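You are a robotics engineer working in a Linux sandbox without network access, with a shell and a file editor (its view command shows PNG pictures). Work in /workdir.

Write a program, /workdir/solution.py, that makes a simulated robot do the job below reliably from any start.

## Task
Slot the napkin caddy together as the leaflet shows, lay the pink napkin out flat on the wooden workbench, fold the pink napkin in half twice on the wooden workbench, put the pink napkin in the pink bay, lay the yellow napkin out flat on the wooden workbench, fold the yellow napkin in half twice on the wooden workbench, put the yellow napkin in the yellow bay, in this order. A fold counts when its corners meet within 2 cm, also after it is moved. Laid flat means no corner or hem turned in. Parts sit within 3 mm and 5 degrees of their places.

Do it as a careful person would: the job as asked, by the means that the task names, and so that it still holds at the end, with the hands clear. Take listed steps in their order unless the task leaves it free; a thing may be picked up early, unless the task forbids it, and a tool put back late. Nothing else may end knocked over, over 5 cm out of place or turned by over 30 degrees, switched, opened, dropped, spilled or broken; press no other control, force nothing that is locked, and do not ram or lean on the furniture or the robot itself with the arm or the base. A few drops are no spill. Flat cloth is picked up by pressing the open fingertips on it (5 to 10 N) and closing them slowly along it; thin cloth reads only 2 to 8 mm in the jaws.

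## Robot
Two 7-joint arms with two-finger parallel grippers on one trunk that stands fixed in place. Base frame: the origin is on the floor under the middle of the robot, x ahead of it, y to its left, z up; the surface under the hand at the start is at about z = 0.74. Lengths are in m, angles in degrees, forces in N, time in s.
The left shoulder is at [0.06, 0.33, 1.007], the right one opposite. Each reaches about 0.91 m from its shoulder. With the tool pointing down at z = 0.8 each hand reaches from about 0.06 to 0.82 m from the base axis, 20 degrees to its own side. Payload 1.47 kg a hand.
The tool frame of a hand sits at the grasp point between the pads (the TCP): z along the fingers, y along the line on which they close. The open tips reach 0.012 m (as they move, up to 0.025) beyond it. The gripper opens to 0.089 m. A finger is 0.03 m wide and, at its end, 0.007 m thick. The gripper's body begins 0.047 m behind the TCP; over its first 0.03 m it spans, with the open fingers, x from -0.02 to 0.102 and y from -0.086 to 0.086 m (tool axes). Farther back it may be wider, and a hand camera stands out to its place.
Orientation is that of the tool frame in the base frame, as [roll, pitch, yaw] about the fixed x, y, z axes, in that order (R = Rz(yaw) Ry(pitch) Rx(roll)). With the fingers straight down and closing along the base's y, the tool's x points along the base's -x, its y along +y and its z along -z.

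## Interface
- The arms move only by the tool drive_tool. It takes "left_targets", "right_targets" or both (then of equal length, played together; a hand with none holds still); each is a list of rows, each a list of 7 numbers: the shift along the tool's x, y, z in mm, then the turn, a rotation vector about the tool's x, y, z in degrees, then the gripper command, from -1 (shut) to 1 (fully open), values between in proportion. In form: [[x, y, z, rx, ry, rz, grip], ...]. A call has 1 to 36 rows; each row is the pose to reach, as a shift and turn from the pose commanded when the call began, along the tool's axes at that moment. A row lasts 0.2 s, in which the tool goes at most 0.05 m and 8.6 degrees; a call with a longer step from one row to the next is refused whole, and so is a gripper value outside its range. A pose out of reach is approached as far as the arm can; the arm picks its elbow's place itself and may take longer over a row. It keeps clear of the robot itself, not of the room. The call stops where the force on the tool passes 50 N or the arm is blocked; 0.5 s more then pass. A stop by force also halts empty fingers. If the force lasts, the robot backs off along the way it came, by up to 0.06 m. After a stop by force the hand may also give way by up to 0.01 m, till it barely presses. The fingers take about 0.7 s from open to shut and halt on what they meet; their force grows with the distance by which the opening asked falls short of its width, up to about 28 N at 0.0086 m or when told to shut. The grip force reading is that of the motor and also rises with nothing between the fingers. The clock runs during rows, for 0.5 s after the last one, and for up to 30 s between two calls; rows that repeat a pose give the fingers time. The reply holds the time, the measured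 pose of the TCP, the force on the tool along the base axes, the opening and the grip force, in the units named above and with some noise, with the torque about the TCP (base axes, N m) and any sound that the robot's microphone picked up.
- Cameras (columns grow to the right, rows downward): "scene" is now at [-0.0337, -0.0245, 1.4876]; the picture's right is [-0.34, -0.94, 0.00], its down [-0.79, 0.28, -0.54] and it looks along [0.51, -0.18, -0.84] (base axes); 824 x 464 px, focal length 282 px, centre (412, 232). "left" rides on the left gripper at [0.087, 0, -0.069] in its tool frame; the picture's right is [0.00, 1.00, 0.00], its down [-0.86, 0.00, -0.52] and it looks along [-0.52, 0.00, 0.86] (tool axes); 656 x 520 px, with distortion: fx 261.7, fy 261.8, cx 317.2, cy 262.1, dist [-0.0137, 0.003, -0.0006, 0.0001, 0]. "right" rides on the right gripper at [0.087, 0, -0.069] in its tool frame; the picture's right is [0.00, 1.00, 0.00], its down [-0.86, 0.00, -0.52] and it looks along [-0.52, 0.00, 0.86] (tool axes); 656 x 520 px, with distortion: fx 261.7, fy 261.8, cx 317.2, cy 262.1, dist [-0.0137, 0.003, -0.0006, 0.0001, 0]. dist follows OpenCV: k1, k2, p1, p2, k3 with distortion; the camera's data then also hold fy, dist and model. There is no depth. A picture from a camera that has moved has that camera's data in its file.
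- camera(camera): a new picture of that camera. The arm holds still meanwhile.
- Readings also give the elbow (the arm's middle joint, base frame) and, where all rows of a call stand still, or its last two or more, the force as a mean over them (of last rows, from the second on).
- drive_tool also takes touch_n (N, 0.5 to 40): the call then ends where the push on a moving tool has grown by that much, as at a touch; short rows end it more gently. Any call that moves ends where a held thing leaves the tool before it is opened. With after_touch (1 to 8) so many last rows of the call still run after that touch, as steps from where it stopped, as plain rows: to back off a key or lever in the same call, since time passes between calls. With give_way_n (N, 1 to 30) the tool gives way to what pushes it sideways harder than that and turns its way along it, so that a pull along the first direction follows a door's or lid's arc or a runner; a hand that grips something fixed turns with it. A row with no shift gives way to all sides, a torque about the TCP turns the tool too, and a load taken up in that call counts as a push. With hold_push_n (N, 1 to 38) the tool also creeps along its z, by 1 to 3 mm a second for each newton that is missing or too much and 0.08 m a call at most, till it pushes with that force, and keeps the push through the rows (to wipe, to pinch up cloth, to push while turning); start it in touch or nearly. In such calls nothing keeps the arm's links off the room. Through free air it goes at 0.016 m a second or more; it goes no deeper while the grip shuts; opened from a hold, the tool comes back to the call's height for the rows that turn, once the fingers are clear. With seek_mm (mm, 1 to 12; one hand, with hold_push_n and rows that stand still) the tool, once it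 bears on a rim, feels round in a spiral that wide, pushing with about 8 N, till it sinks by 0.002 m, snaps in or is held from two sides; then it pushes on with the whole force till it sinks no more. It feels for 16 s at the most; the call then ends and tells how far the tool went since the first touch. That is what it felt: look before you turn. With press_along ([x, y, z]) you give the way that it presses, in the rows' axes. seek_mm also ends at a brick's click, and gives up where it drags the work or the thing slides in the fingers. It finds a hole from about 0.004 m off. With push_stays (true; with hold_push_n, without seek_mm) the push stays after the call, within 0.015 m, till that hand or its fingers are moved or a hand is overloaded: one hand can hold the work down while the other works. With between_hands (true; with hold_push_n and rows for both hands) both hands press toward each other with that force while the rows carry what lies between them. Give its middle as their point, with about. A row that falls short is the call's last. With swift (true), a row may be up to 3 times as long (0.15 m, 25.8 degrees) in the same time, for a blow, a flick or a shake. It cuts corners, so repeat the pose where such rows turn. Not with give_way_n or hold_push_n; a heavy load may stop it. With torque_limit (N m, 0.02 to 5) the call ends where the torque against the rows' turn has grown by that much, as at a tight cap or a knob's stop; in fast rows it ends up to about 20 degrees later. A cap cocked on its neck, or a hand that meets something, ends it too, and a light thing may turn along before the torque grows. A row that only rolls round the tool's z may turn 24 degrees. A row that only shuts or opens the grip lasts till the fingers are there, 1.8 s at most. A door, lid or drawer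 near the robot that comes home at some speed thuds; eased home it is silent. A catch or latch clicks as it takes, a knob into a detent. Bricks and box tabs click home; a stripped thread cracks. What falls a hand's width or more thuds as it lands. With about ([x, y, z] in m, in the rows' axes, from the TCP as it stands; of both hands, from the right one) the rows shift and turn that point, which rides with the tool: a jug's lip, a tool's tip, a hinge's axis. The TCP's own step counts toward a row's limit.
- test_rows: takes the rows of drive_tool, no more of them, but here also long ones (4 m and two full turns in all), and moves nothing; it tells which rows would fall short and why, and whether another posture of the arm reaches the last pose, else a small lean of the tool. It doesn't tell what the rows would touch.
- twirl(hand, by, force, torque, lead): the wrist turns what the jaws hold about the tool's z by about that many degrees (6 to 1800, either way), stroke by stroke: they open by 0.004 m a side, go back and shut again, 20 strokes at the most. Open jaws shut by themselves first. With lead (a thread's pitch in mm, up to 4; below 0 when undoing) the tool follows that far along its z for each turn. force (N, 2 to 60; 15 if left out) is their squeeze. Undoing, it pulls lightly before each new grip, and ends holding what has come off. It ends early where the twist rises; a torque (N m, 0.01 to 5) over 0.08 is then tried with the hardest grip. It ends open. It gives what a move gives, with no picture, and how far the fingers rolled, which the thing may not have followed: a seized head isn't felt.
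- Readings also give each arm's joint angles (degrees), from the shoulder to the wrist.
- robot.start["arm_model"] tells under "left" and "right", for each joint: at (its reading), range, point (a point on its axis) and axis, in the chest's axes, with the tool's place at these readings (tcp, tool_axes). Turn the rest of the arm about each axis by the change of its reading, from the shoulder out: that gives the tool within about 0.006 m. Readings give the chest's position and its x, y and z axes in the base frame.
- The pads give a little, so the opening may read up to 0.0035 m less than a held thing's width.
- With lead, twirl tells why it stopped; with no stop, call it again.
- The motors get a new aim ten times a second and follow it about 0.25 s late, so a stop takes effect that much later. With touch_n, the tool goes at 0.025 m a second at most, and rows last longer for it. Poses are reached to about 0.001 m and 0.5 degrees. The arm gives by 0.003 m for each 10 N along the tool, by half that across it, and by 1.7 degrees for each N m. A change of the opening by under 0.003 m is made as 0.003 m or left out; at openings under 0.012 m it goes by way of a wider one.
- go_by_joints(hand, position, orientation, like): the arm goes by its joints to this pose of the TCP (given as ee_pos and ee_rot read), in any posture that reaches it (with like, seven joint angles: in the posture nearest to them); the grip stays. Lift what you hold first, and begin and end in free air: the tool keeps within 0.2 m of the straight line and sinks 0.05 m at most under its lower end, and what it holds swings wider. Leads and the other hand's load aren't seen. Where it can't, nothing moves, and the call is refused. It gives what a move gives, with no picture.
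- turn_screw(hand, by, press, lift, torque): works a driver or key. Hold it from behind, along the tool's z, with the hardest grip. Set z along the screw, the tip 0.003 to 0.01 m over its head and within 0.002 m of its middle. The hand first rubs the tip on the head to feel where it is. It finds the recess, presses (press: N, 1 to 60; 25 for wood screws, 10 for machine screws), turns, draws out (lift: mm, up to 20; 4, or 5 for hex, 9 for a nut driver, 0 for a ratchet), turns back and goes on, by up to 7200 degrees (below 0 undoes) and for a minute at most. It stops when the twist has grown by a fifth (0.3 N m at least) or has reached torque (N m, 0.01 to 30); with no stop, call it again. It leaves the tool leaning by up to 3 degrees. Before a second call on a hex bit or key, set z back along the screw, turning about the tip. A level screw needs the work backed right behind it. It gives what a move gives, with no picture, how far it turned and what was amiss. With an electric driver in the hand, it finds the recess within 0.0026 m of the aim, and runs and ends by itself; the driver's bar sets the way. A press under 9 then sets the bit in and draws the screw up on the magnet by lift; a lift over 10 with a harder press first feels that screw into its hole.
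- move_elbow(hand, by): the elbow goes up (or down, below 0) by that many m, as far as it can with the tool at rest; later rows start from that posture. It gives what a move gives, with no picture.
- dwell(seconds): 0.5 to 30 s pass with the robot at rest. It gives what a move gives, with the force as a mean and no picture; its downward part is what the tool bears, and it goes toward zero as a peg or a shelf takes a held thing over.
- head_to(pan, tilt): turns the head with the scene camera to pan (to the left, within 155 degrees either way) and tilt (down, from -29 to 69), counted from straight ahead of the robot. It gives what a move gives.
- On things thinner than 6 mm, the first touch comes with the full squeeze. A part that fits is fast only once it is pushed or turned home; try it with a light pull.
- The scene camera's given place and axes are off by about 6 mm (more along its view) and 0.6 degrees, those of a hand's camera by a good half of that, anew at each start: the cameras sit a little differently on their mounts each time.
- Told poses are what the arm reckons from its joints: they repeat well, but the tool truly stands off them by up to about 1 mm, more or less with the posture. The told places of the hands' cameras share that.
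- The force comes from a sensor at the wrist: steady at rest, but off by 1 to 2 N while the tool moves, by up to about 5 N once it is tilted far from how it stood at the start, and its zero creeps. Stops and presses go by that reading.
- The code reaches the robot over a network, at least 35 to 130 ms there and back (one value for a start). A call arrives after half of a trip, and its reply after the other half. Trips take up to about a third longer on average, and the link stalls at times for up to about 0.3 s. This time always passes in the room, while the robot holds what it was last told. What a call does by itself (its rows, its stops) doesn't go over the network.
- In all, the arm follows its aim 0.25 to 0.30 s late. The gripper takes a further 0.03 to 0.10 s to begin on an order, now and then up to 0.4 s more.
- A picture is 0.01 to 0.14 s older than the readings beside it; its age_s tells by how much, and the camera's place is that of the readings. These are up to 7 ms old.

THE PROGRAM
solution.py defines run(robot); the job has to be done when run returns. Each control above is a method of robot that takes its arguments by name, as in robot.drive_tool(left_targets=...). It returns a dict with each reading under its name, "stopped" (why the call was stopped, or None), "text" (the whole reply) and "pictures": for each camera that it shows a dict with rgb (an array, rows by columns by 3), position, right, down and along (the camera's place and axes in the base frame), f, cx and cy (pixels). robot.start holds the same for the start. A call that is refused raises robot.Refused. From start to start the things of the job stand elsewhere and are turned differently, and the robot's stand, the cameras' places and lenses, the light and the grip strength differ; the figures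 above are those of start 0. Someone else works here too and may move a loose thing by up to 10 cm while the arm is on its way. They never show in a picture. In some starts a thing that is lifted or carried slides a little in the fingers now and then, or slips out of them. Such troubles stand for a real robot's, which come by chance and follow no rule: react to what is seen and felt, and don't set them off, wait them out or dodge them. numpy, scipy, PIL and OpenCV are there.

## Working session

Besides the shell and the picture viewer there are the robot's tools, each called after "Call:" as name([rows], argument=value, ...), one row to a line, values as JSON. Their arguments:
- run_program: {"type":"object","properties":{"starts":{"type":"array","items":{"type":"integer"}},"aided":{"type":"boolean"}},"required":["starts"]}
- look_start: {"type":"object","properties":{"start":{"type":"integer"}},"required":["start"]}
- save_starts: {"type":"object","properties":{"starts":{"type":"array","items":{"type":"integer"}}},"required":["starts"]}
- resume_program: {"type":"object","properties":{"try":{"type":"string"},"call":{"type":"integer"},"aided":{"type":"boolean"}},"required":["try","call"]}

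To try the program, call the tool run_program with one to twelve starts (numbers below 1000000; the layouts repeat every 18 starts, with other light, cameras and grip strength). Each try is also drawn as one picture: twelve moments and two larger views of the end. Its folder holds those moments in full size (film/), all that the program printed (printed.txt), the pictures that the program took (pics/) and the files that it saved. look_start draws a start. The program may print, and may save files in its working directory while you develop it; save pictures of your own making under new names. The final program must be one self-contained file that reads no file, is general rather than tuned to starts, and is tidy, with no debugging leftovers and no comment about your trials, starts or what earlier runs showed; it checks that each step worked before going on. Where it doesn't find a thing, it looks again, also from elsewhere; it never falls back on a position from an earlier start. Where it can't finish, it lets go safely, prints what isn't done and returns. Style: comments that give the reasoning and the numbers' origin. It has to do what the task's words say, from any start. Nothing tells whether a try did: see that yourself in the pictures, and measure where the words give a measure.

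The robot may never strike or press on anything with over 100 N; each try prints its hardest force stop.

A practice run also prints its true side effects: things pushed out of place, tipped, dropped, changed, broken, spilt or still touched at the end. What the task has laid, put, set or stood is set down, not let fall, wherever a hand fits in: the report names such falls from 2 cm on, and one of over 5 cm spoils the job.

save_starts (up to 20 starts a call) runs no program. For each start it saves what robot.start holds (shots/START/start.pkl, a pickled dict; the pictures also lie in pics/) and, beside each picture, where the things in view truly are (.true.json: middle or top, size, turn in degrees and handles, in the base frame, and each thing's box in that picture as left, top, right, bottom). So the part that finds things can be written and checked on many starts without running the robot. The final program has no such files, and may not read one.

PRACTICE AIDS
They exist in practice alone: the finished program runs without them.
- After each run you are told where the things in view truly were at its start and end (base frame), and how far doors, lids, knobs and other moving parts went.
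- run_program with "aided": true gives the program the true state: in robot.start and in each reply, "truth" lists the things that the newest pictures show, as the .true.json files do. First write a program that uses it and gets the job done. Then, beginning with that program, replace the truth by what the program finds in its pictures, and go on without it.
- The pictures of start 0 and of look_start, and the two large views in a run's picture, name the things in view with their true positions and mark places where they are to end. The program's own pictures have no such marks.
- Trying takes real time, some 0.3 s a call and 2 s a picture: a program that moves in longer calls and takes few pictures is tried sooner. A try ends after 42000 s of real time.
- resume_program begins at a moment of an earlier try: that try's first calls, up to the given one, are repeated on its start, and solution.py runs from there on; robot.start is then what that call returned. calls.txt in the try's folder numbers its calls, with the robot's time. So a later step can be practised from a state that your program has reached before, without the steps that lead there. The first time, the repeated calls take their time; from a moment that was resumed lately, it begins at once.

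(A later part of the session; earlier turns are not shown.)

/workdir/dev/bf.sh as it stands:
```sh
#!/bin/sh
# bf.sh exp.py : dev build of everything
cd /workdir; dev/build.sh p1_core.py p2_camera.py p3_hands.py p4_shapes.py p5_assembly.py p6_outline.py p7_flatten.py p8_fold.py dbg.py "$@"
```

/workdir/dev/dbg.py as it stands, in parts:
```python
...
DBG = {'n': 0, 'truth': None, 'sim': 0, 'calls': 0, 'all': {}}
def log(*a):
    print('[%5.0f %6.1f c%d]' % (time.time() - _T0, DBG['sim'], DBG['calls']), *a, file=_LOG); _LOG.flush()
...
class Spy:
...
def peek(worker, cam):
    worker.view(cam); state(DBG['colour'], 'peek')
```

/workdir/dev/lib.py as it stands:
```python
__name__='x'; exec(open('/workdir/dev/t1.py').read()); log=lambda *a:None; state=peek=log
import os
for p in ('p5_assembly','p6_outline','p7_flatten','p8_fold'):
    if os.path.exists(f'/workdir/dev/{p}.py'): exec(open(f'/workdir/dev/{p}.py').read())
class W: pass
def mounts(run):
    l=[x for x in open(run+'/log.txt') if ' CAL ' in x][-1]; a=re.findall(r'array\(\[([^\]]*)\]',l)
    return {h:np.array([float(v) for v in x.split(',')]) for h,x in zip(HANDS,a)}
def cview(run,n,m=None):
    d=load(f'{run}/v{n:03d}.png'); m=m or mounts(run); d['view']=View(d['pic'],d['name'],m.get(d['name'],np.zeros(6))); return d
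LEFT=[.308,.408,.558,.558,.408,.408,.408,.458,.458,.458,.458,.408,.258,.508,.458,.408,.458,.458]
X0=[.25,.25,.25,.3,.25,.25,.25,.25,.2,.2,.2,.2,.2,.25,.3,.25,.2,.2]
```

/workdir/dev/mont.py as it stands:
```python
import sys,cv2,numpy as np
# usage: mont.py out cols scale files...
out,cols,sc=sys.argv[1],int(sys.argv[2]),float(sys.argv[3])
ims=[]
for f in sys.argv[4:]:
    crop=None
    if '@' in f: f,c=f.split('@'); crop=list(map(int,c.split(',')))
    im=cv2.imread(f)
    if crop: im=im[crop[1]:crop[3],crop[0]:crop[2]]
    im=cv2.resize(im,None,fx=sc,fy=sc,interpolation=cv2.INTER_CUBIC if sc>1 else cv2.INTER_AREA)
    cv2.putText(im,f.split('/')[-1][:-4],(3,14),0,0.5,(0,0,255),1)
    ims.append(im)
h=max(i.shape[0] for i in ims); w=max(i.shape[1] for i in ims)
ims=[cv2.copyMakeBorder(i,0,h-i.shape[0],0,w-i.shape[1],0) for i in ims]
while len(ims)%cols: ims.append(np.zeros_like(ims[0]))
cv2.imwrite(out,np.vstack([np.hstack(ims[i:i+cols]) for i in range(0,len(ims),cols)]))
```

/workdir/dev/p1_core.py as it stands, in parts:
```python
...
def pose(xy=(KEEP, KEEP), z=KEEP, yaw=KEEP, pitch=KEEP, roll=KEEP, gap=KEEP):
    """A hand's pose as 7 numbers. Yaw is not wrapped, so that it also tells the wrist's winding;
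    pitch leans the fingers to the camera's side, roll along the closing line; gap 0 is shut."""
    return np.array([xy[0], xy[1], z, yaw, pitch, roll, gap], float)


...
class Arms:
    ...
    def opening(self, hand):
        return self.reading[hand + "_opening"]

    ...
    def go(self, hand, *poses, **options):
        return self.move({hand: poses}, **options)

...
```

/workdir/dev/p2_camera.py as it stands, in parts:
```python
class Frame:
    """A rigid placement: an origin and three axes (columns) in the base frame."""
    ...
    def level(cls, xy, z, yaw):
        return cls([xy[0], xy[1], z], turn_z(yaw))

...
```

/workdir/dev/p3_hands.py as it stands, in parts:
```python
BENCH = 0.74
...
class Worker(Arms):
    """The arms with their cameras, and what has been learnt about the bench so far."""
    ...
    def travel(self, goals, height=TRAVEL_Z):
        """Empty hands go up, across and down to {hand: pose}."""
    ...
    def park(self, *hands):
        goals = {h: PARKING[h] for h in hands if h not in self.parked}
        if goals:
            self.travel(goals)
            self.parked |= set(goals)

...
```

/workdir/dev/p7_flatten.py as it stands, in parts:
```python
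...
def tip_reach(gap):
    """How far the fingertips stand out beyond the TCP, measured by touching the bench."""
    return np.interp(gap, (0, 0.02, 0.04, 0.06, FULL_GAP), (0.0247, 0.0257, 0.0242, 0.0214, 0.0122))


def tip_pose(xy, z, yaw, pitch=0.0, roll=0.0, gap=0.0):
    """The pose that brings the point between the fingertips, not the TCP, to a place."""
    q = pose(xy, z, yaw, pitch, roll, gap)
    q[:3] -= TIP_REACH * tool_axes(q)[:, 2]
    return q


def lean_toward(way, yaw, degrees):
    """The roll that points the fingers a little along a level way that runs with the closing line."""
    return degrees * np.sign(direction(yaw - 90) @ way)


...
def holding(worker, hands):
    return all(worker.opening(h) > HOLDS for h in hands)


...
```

View /workdir/dev/v.png

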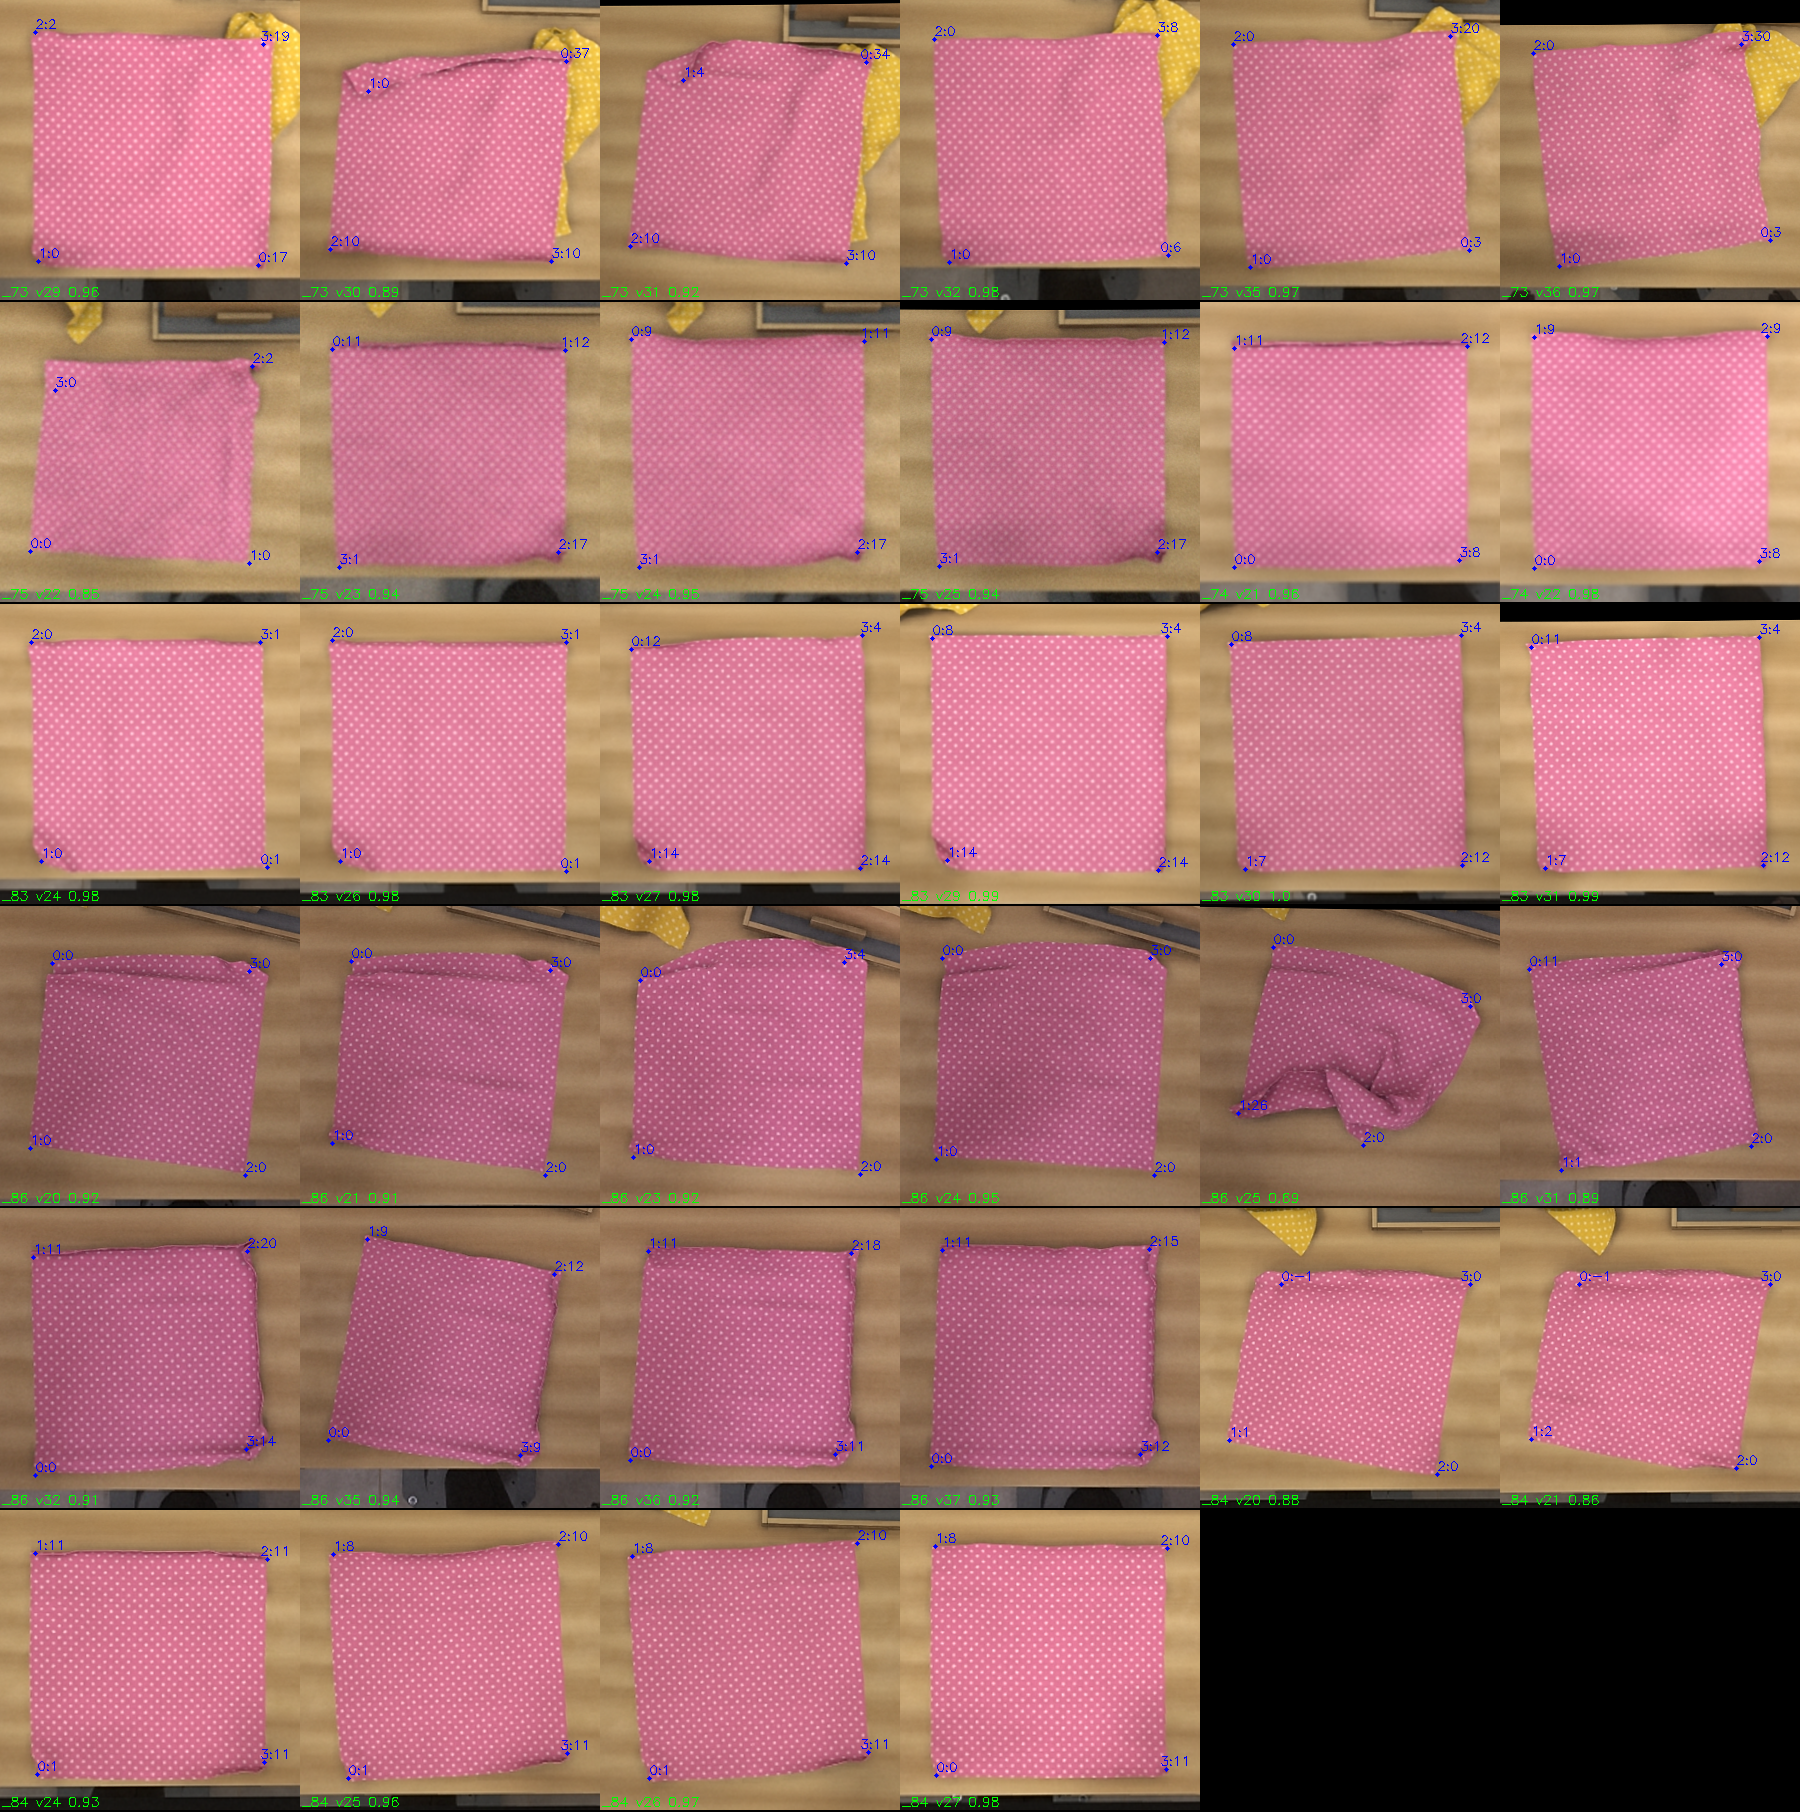

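```bash
cd /workdir; f() { awk -v a=$2 -v b=$3 '{match($0,/c[0-9]+\]/); c=substr($0,RSTART+1,RLENGTH-2)+0; if(c>=a&&c<=b) print}' runs/$1/log.txt | grep -vE "'hand'|RECT|pic v" | sed -e 's/^\[[^c]*c/c/' -e 's/array//g' -e 's/np.float64//g' -e 's/0\.\([0-9]\)/.\1/g' | cut -c1-250; }; f 048_start86 96 114; echo; f 048_start84 95 112; cat > dev/lg.sh <<'E'
#!/bin/bash
awk -v a=$2 -v b=$3 '{match($0,/c[0-9]+\]/); c=substr($0,RSTART+1,RLENGTH-2)+0; if(c>=a&&c<=b) print}' /workdir/runs/${1/_/_start}/log.txt | grep -vE "'hand'|pic v" | sed -e 's/^\[[^c]*c/c/' -e 's/array//g' -e 's/np.float64//g' -e 's/\b0\.\([0-9]\)/.\1/g' -e 's/, / /g' | cut -c1-${4:-200}
E
chmod +x dev/lg.sh
```

```text
c96] STATE seen area .918 open .92 top .762 d [217, 253, 238, 230, 334, 329] [[.578, .232, .741], [.362, .258, .741], [.331, .006, .741], [.569, .002, .741]] 
c96] PAIR 2.5021580081510484
c96] TWO FLIP {'left': (([.3634, .2405]), ([-.99  ,  .1409]), (261.9015332610493)), 'right': (([.3354, .0227]), ([-.9832,  .1824]), (-28.5071012295895))} {'left': (27.0), 'right': (-27.0)} -7.328677277032767
c99]     l[.3748, .2384, .7999][177.1, .0, 82.0] F[.1, .5, -.3] o.0303 j7=92 r[.3469, .0205, .8][-176.9, .0, -10.6] F[.8, -.1, -.5] o.0300 j7=161 
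c100]     l[.3747, .2387, .7683][177.1, .0, 82.0] F[.4, .4, -.3] o.0303 j7=97 r[.3464, .0209, .7678][-176.9, -.1, -10.5] F[.9, .4, -.2] o.0300 j7=164 
c101]    {'hold_push_n': 6} l[.3906, .2364, .7659][177.0, -.2, 82.0] F[-2.0, 1.1, 7.7] o.0021 j7=101 r[.3624, .0189, .7656][-176.7, .0, -10.3] F[-.3, .2, 4.4] o.0000 j7=162 
c102]     l[.3903, .236, .7831][179.8, .1, 81.6] F[.1, .4, -.5] o.0021 j7=96 r[.3621, .0173, .7829][179.6, .1, -10.3] F[.5, .1, -.6] o.0000 j7=156 
c102] PINCH 3 [.0021, .0]
c103]     r[.3616, .0178, .9303][179.7, .1, -10.3] F[.5, -.2, -.4] o.0000 j7=149 
c104]     r[.3447, .0214, .7996][-173.0, .1, -10.8] F[.6, .0, -.3] o.0321 j7=169 
c105]     r[.3452, .0215, .7675][-173.0, .1, -10.8] F[.6, .0, -.3] o.0321 j7=173 
c106]    {'hold_push_n': 6} r[.3611, .0178, .7656][-172.9, .1, -10.6] F[.1, -.4, 1.9] o.0000 j7=172 
c107]     r[.3611, .0185, .7844][179.9, -.2, -10.7] F[.7, -.1, -.5] o.0000 j7=159 
c107] PINCH 7 [.0021, .0]
c108]     r[.3607, .0173, .9288][179.9, -.2, -10.7] F[.5, -.5, -.8] o.0000 j7=150 
c109]     r[.3429, .0221, .799][-175.0, -.1, -10.7] F[.7, -.1, -.3] o.0453 j7=168 
c110]     r[.3434, .0223, .7682][-175.0, -.1, -10.7] F[.8, .0, -.2] o.0453 j7=171 
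c111]    {'hold_push_n': 6} r[.3664, .0172, .7655][-174.8, .1, -10.5] F[-.4, -.2, 3.0] o.0000 j7=169 
c112]     r[.3662, .017, .784][-18.0, -.1, -10.5] F[.9, -.1, -.5] o.0000 j7=159 
c112] PINCH 5 [.0021, .0]
c113]     l[.3902, .2366, .7841][179.8, .1, 81.7] F[.11, .52, -.31] o.0447 j7=96 r[.3661, .017, .7841][179.7, -.1, -10.6] F[.73, -.18, -.46] o.0453 j7=159 
c114]     l[.3903, .2363, .8805][179.7, .1, 81.7] F[.0, .5, -.6] o.0447 j7=89 r[.3659, .0171, .8796][179.8, -.1, -10.5] F[.9, -.2, -.5] o.0453 j7=152 

c95] STATE seen area .889 open .88 top .769 d [198, 254, 233, 228, 297, 346] [[.447, .042, .74], [.259, .105, .742], [.217, -.146, .741], [.447, -.186, .741]] 
c95] PAIR 2.5256053859603766
c95] TWO FLIP {'left': (([.2544, .0891]), ([-.9864,  .1642]), (26.5493952688333)), 'right': (([ .2181, -.1278]), ([-.99  ,  .1408]), (-278.0952626972194))} {'left': (27.0), 'right': (-27.0)} -9.477922016661239
c98]     l[.2654, .0877, .7998][177.0, .1, 8.4] F[.3, -.2, -.2] o.0295 j7=128 r[.2291, -.1298, .7998][-176.9, .0, -98.0] F[.3, .3, -.2] o.0300 j7=142 
c99]     l[.2649, .0876, .7679][177.1, .1, 8.4] F[.4, .4, .4] o.0295 j7=132 r[.2294, -.1298, .7679][-176.9, -.1, -98.1] F[.3, .3, .3] o.0300 j7=145 
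c100]    {'hold_push_n': 6} l[.2812, .0846, .7656][177.2, .1, 8.8] F[-.6, .0, 3.6] o.0000 j7=133 r[.2452, -.1307, .7669][-176.7, .1, -98.3] F[-.4, .0, 3.8] o.0019 j7=144 
c101]     l[.2811, .0848, .7839][179.9, .0, 8.4] F[.7, .0, -.5] o.0000 j7=126 r[.2442, -.1312, .783][179.8, .1, -98.3] F[.1, .3, -.4] o.0019 j7=137 
c101] PINCH 3 [.0, .0019]
c102]     l[.2799, .0849, .9288][179.9, .1, 8.4] F[.6, -.2, -.1] o.0000 j7=120 
c103]     l[.2637, .0871, .799][173.0, -.1, 8.5] F[-.3, -.3, -.2] o.0319 j7=130 
c104]     l[.2634, .0878, .7677][173.1, -.1, 8.6] F[.3, .1, .1] o.0319 j7=139 
c105]    {'hold_push_n': 6} l[.2802, .0846, .7669][172.8, -.3, 8.5] F[.4, -.1, -.5] o.0000 j7=142 
c106]     l[.2803, .0846, .7847][18.0, -.2, 8.5] F[.4, -.2, -.1] o.0000 j7=125 
c106] PINCH 7 [.0, .0019]
c107]     l[.2794, .0851, .9295][179.9, -.1, 8.5] F[.4, .0, .1] o.0000 j7=116 
c108]     l[.2627, .0875, .7991][175.0, -.2, 8.6] F[.3, -.1, -.2] o.0451 j7=124 
c109]     l[.2629, .0879, .7677][175.0, -.2, 8.6] F[.3, .3, -.1] o.0451 j7=133 
c110]    {'hold_push_n': 6} l[.2701, .0842, .7662][175.8, .0, 8.3] F[1.7, .0, 1.8] o.0245 j7=133 stopped in row 5 (left hand): the force on the tool passed its limit at 50 N (the readings are from after the stop); the commanded pose is now the measur
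c111]     l[.2693, .0842, .7855][179.7, .1, 8.3] F[.5, .0, -.5] o.0000 j7=122 
c111] PINCH 5 [.0, .0019]
c112]     l[.2693, .0841, .7855][179.7, .1, 8.3] F[.28, -.1, -.49] o.0444 j7=122 r[.2444, -.1314, .7828][179.8, .1, -98.3] F[.17, .2, -.09] o.0444 j7=137 
```

```bash
cd /workdir; cat > dev/exp11.py <<'E'
def pin(w,h,place,out,yaw,gap,outside,lean,force,steps,see=False,pre=2):
    start=tip_pose(place-(gap/2-outside)*out,0.775,yaw,0,lean_toward(-out,yaw,lean),gap)
    w.travel({h:start}); w.go(h,pose(z=BENCH+0.003+tip_reach(gap)),step=0.02)
    gaps=[gap]*pre+[*np.linspace(gap,0.013,steps+1)[1:],0,0]; P=[pose(start[:2]-(gap-g)/2*out,gap=g) for g in gaps]
    if see:
        for part in (P[:pre],*[[p] for p in P[pre:-2]],P[-2:]):
            w.go(h,*part,hold_push_n=force,push_stays=True); peek(w,h)
    else: w.go(h,*P,hold_push_n=force)
    w.go(h,pose(z=0.785,roll=0),pose()); log('PINCH',gap,outside,lean,force,steps,w.opening(h)); peek(w,h); return holding(w,[h])
def run(robot):
    robot=Spy(robot); w=Worker(robot); DBG['colour']='pink'; w.caddy=Frame.level((0.523,-0.24),0.748,0); w.park('left')
    place,out,yaw=np.array([.3354,.0227]),np.array([-.9832,.1824]),-280.5
    for a in PLAN:
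        if pin(w,'right',place,out,yaw,*a): break
PLAN=[(0.03,0.002,3,6,2),(0.03,0.002,3,6,3,True),(0.03,0.002,0,6,2),(0.03,0.002,0,10,5),(0.04,-0.003,0,8,5)]
E
dev/bf.sh exp11.py
```

```text
(no output)
```

Call:
resume_program(try="048_start86", call=96, aided=true)

```text
start 86: the program ran to its end; ended at 192 s after 25 calls; force stops 0; side effects: napkin pink is still touched; picture: runs/049_start86/film.png
truly, at the start (base frame, m): caddy side middle [0.517, -0.445, 0.762], turned -89.0 degrees; caddy side middle [0.517, -0.395, 0.762], turned 91.0 degrees; caddy end board middle [0.648, 0.022, 0.776], turned -103.0 degrees; caddy end board middle [0.706, 0.008, 0.776], turned -103.0 degrees; caddy divider middle [0.765, -0.005, 0.796], turned -103.0 degrees; pink napkin middle [0.451, 0.324, 0.758], its own corners [[0.44, 0.317, 0.744], [0.382, 0.256, 0.751], [0.488, 0.257, 0.741], [0.531, 0.432, 0.741]], 36% lying open; wooden workbench top [0.698, -0.31, 0.74], turned -90.0 degrees; pink bay top [0.439, -0.24, 0.748], turned -90.0 degrees; yellow napkin middle [0.725, 0.288, 0.755], its own corners [[0.774, 0.382, 0.755], [0.74, 0.326, 0.741], [0.639, 0.191, 0.741], [0.768, 0.342, 0.785]], 25% lying open; yellow bay top [0.606, -0.24, 0.748], turned -90.0 degrees; napkin caddy middle [0.523, -0.24, 0.756], turned -90.0 degrees; narrow tray middle [0.517, -0.42, 0.747], turned -89.0 degrees
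truly, at the end (base frame, m): caddy side middle [0.517, -0.445, 0.762], turned -89.0 degrees; caddy side middle [0.517, -0.395, 0.762], turned 91.0 degrees; caddy end board middle [0.648, 0.022, 0.776], turned -103.0 degrees; caddy end board middle [0.706, 0.008, 0.776], turned -103.0 degrees; caddy divider middle [0.765, -0.005, 0.796], turned -103.0 degrees; pink napkin middle [0.47, 0.115, 0.744], its own corners [[0.578, 0.232, 0.741], [0.356, 0.246, 0.741], [0.359, 0.005, 0.761], [0.57, 0.001, 0.741]], 88% lying open; pink bay top [0.439, -0.24, 0.748], turned -90.0 degrees; yellow napkin middle [0.725, 0.288, 0.755], its own corners [[0.774, 0.382, 0.755], [0.74, 0.326, 0.741], [0.639, 0.191, 0.741], [0.768, 0.342, 0.785]], 25% lying open; yellow bay top [0.606, -0.24, 0.748], turned -90.0 degrees; napkin caddy middle [0.523, -0.24, 0.756], turned -90.0 degrees; board tray middle [0.706, 0.008, 0.751], turned -103.0 degrees
```

```bash
cd /workdir; dev/lg.sh 049_86 0 99 | grep -E 'hold|PINCH|STATE' | sed -e 's/open.*\]\] *$/&/' | cut -c1-170; python3 dev/mont.py dev/v.png 4 2.2 $(for f in runs/049_start86/v*.png; do echo $f@220,240,420,400; done)
```

```text
c6]    {'hold_push_n': 6} r[.362 .0195 .7657][-176.8 .4 -100.5] F[-.8 .6 5.4] o0.0000 j7=165 
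c8] PINCH .03 .002 3 6 2 .0
c9] STATE peek open .91 top .762 d [217 249 237 230 332 327] [[.578 .232 .741] [.362 .256 .741] [.332 .008 .741] [.569 .002 .741]] 
c13]    {'hold_push_n': 6 'push_stays': True} r[.3479 .02 .7659][-177.4 .0 -100.5] F[-.5 -2.1 6.8] o0.0300 j7=166 
c14] STATE peek open .91 top .762 d [217 249 237 230 332 327] [[.578 .232 .741] [.362 .256 .741] [.332 .008 .741] [.569 .002 .741]] 
c15]    {'hold_push_n': 6 'push_stays': True} r[.3478 .0211 .7659][-177.5 .0 -100.6] F[-3.0 -2.0 7.8] o0.0228 j7=166 
c16] STATE peek open .91 top .762 d [217 249 233 230 329 327] [[.578 .232 .741] [.362 .256 .741] [.336 .008 .741] [.569 .002 .741]] 
c17]    {'hold_push_n': 6 'push_stays': True} r[.3536 .0196 .766][-177.2 .1 -100.6] F[-2.2 .4 5.2] o0.0180 j7=166 
c18] STATE peek open .9 top .762 d [217 248 225 230 323 327] [[.578 .232 .741] [.362 .256 .741] [.344 .008 .74] [.569 .002 .741]] 
c19]    {'hold_push_n': 6 'push_stays': True} r[.357 .0186 .766][-177.0 .2 -100.7] F[-.4 .7 4.1] o0.0111 j7=166 
c20] STATE peek open .89 top .761 d [219 246 220 230 321 327] [[.578 .232 .741] [.359 .252 .741] [.35 .006 .74] [.57 .002 .741]] 
c21]    {'hold_push_n': 6 'push_stays': True} r[.3623 .0183 .7663][-177.2 .1 -100.8] F[-.7 -.1 6.8] o0.0072 j7=165 
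c22] STATE peek open .88 top .761 d [220 245 212 230 316 326] [[.578 .232 .741] [.358 .25 .741] [.358 .005 .741] [.57 .002 .741]] 
c24] PINCH .03 .002 3 6 3 .0021
c25] STATE peek open .88 top .773 d [222 241 211 231 316 325] [[.578 .232 .741] [.356 .246 .741] [.359 .005 .761] [.57 .001 .741]] 
```

View /workdir/dev/v.png

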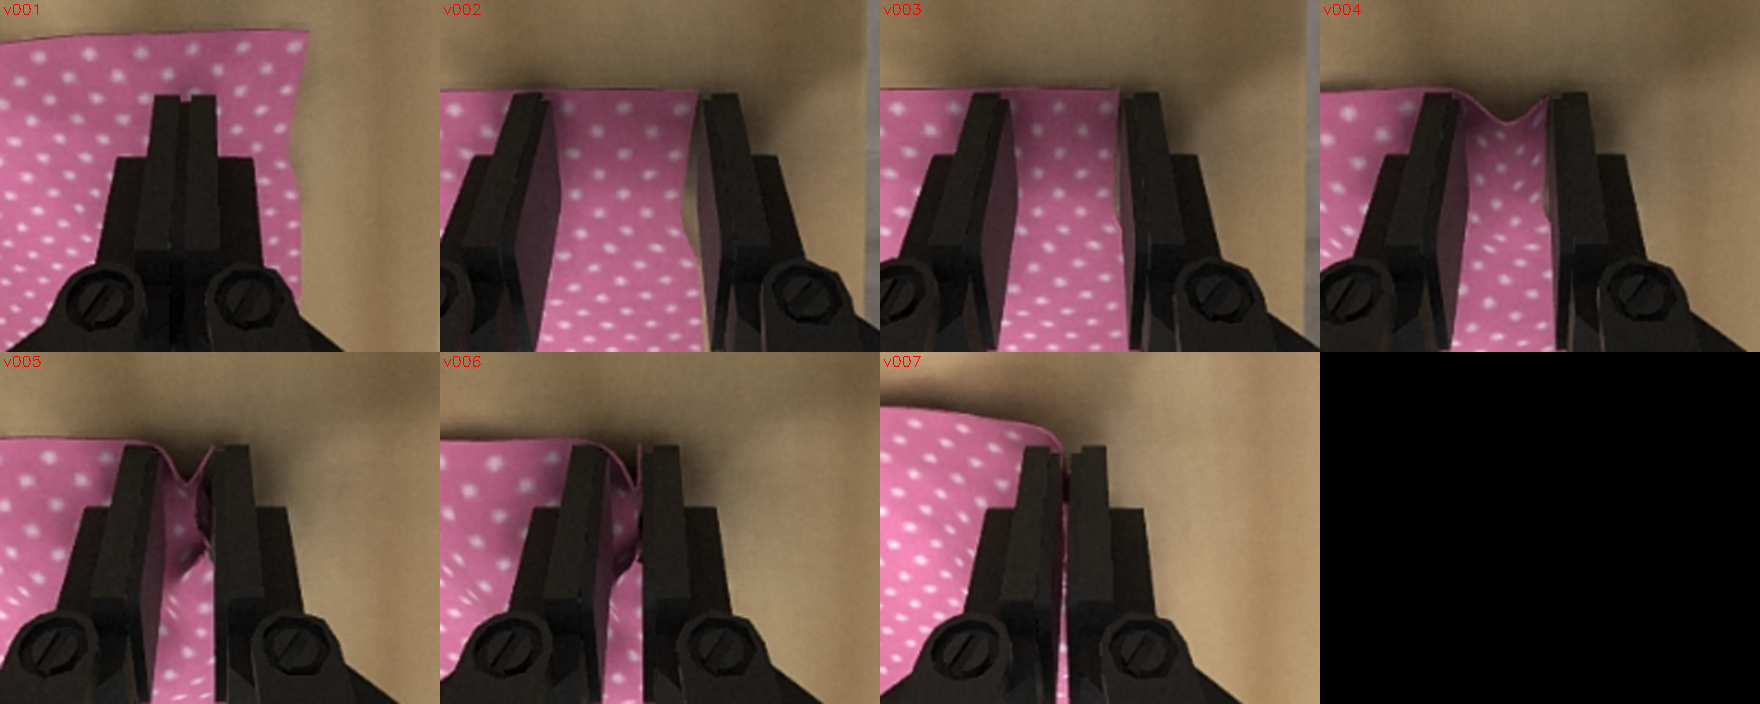

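```bash
cd /workdir; sed -i 's/^PLAN=.*/PLAN=[(0.03,0.002,3,10,2),(0.03,0.002,0,10,2),(0.03,0.002,0,6,6),(0.03,0.002,3,6,6),(0.03,0.002,2,9,6)]/' dev/exp11.py; dev/bf.sh exp11.py
```

```text
(no output)
```

Call:
resume_program(try="048_start86", call=96, aided=true)

```text
start 86: the program ran to its end; ended at 178 s after 9 calls; force stops 0; side effects: napkin pink is still touched; picture: runs/050_start86/film.png
truly, at the start (base frame, m): caddy side middle [0.517, -0.445, 0.762], turned -89.0 degrees; caddy side middle [0.517, -0.395, 0.762], turned 91.0 degrees; caddy end board middle [0.648, 0.022, 0.776], turned -103.0 degrees; caddy end board middle [0.706, 0.008, 0.776], turned -103.0 degrees; caddy divider middle [0.765, -0.005, 0.796], turned -103.0 degrees; pink napkin middle [0.451, 0.324, 0.758], its own corners [[0.44, 0.317, 0.744], [0.382, 0.256, 0.751], [0.488, 0.257, 0.741], [0.531, 0.432, 0.741]], 36% lying open; wooden workbench top [0.698, -0.31, 0.74], turned -90.0 degrees; pink bay top [0.439, -0.24, 0.748], turned -90.0 degrees; yellow napkin middle [0.725, 0.288, 0.755], its own corners [[0.774, 0.382, 0.755], [0.74, 0.326, 0.741], [0.639, 0.191, 0.741], [0.768, 0.342, 0.785]], 25% lying open; yellow bay top [0.606, -0.24, 0.748], turned -90.0 degrees; napkin caddy middle [0.523, -0.24, 0.756], turned -90.0 degrees; narrow tray middle [0.517, -0.42, 0.747], turned -89.0 degrees
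truly, at the end (base frame, m): caddy side middle [0.517, -0.445, 0.762], turned -89.0 degrees; caddy side middle [0.517, -0.395, 0.762], turned 91.0 degrees; caddy end board middle [0.648, 0.022, 0.776], turned -103.0 degrees; caddy end board middle [0.706, 0.008, 0.776], turned -103.0 degrees; caddy divider middle [0.765, -0.005, 0.796], turned -103.0 degrees; pink napkin middle [0.471, 0.117, 0.744], its own corners [[0.578, 0.232, 0.741], [0.359, 0.252, 0.741], [0.359, 0.004, 0.76], [0.569, 0.002, 0.741]], 88% lying open; pink bay top [0.439, -0.24, 0.748], turned -90.0 degrees; yellow napkin middle [0.725, 0.288, 0.755], its own corners [[0.774, 0.382, 0.755], [0.74, 0.326, 0.741], [0.639, 0.191, 0.741], [0.768, 0.342, 0.785]], 25% lying open; yellow bay top [0.606, -0.24, 0.748], turned -90.0 degrees; napkin caddy middle [0.523, -0.24, 0.756], turned -90.0 degrees; board tray middle [0.706, 0.008, 0.751], turned -103.0 degrees
```

```bash
cd /workdir; dev/lg.sh 050_86 0 99 | grep -E 'hold|PINCH|STATE' | cut -c1-170; cat runs/050_start86/calls.txt | tail -22 | cut -c1-80
```

```text
c6]    {'hold_push_n': 10} r[.3618 .0206 .7658][-176.8 .3 -100.3] F[-.9 .4 9.1] o0.0024 j7=165 
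c8] PINCH .03 .002 3 10 2 .0024
c9] STATE peek open .88 top .772 d [219 248 210 230 316 326] [[.578 .232 .741] [.359 .252 .741] [.359 .004 .76] [.569 .002 .741]] 
84 136.9 s drive_tool
85 141.4 s drive_tool
86 142.9 s drive_tool
87 148.1 s drive_tool
88 149.3 s drive_tool
89 150.5 s drive_tool
90 151.5 s drive_tool
91 154.4 s go_by_joints
92 156.3 s drive_tool
93 157.3 s drive_tool
94 159.3 s go_by_joints
95 160.5 s drive_tool
96 160.6 s camera
97 164.2 s go_by_joints
98 165.4 s drive_tool
99 171.4 s go_by_joints
100 173.2 s drive_tool
101 174.2 s drive_tool
102 176.0 s drive_tool
103 177.0 s drive_tool
104 177.8 s drive_tool
105 177.9 s camera
```

```bash
cd /workdir; python3 dev/mont.py dev/v.png 6 0.75 $(for n in 16 17 19 20 21 22 23 24 25 26 27 28; do echo runs/048_start73/v0$n.png@120,0,520,320; done) $(for n in 16 17 18 19 21 22; do echo runs/048_start83/v0$n.png@120,0,520,320; done)  $(for n in 18 19 20 21 22 23; do echo runs/048_start75/v0$n.png@120,0,520,320; done)
```

```text
(no output)
```

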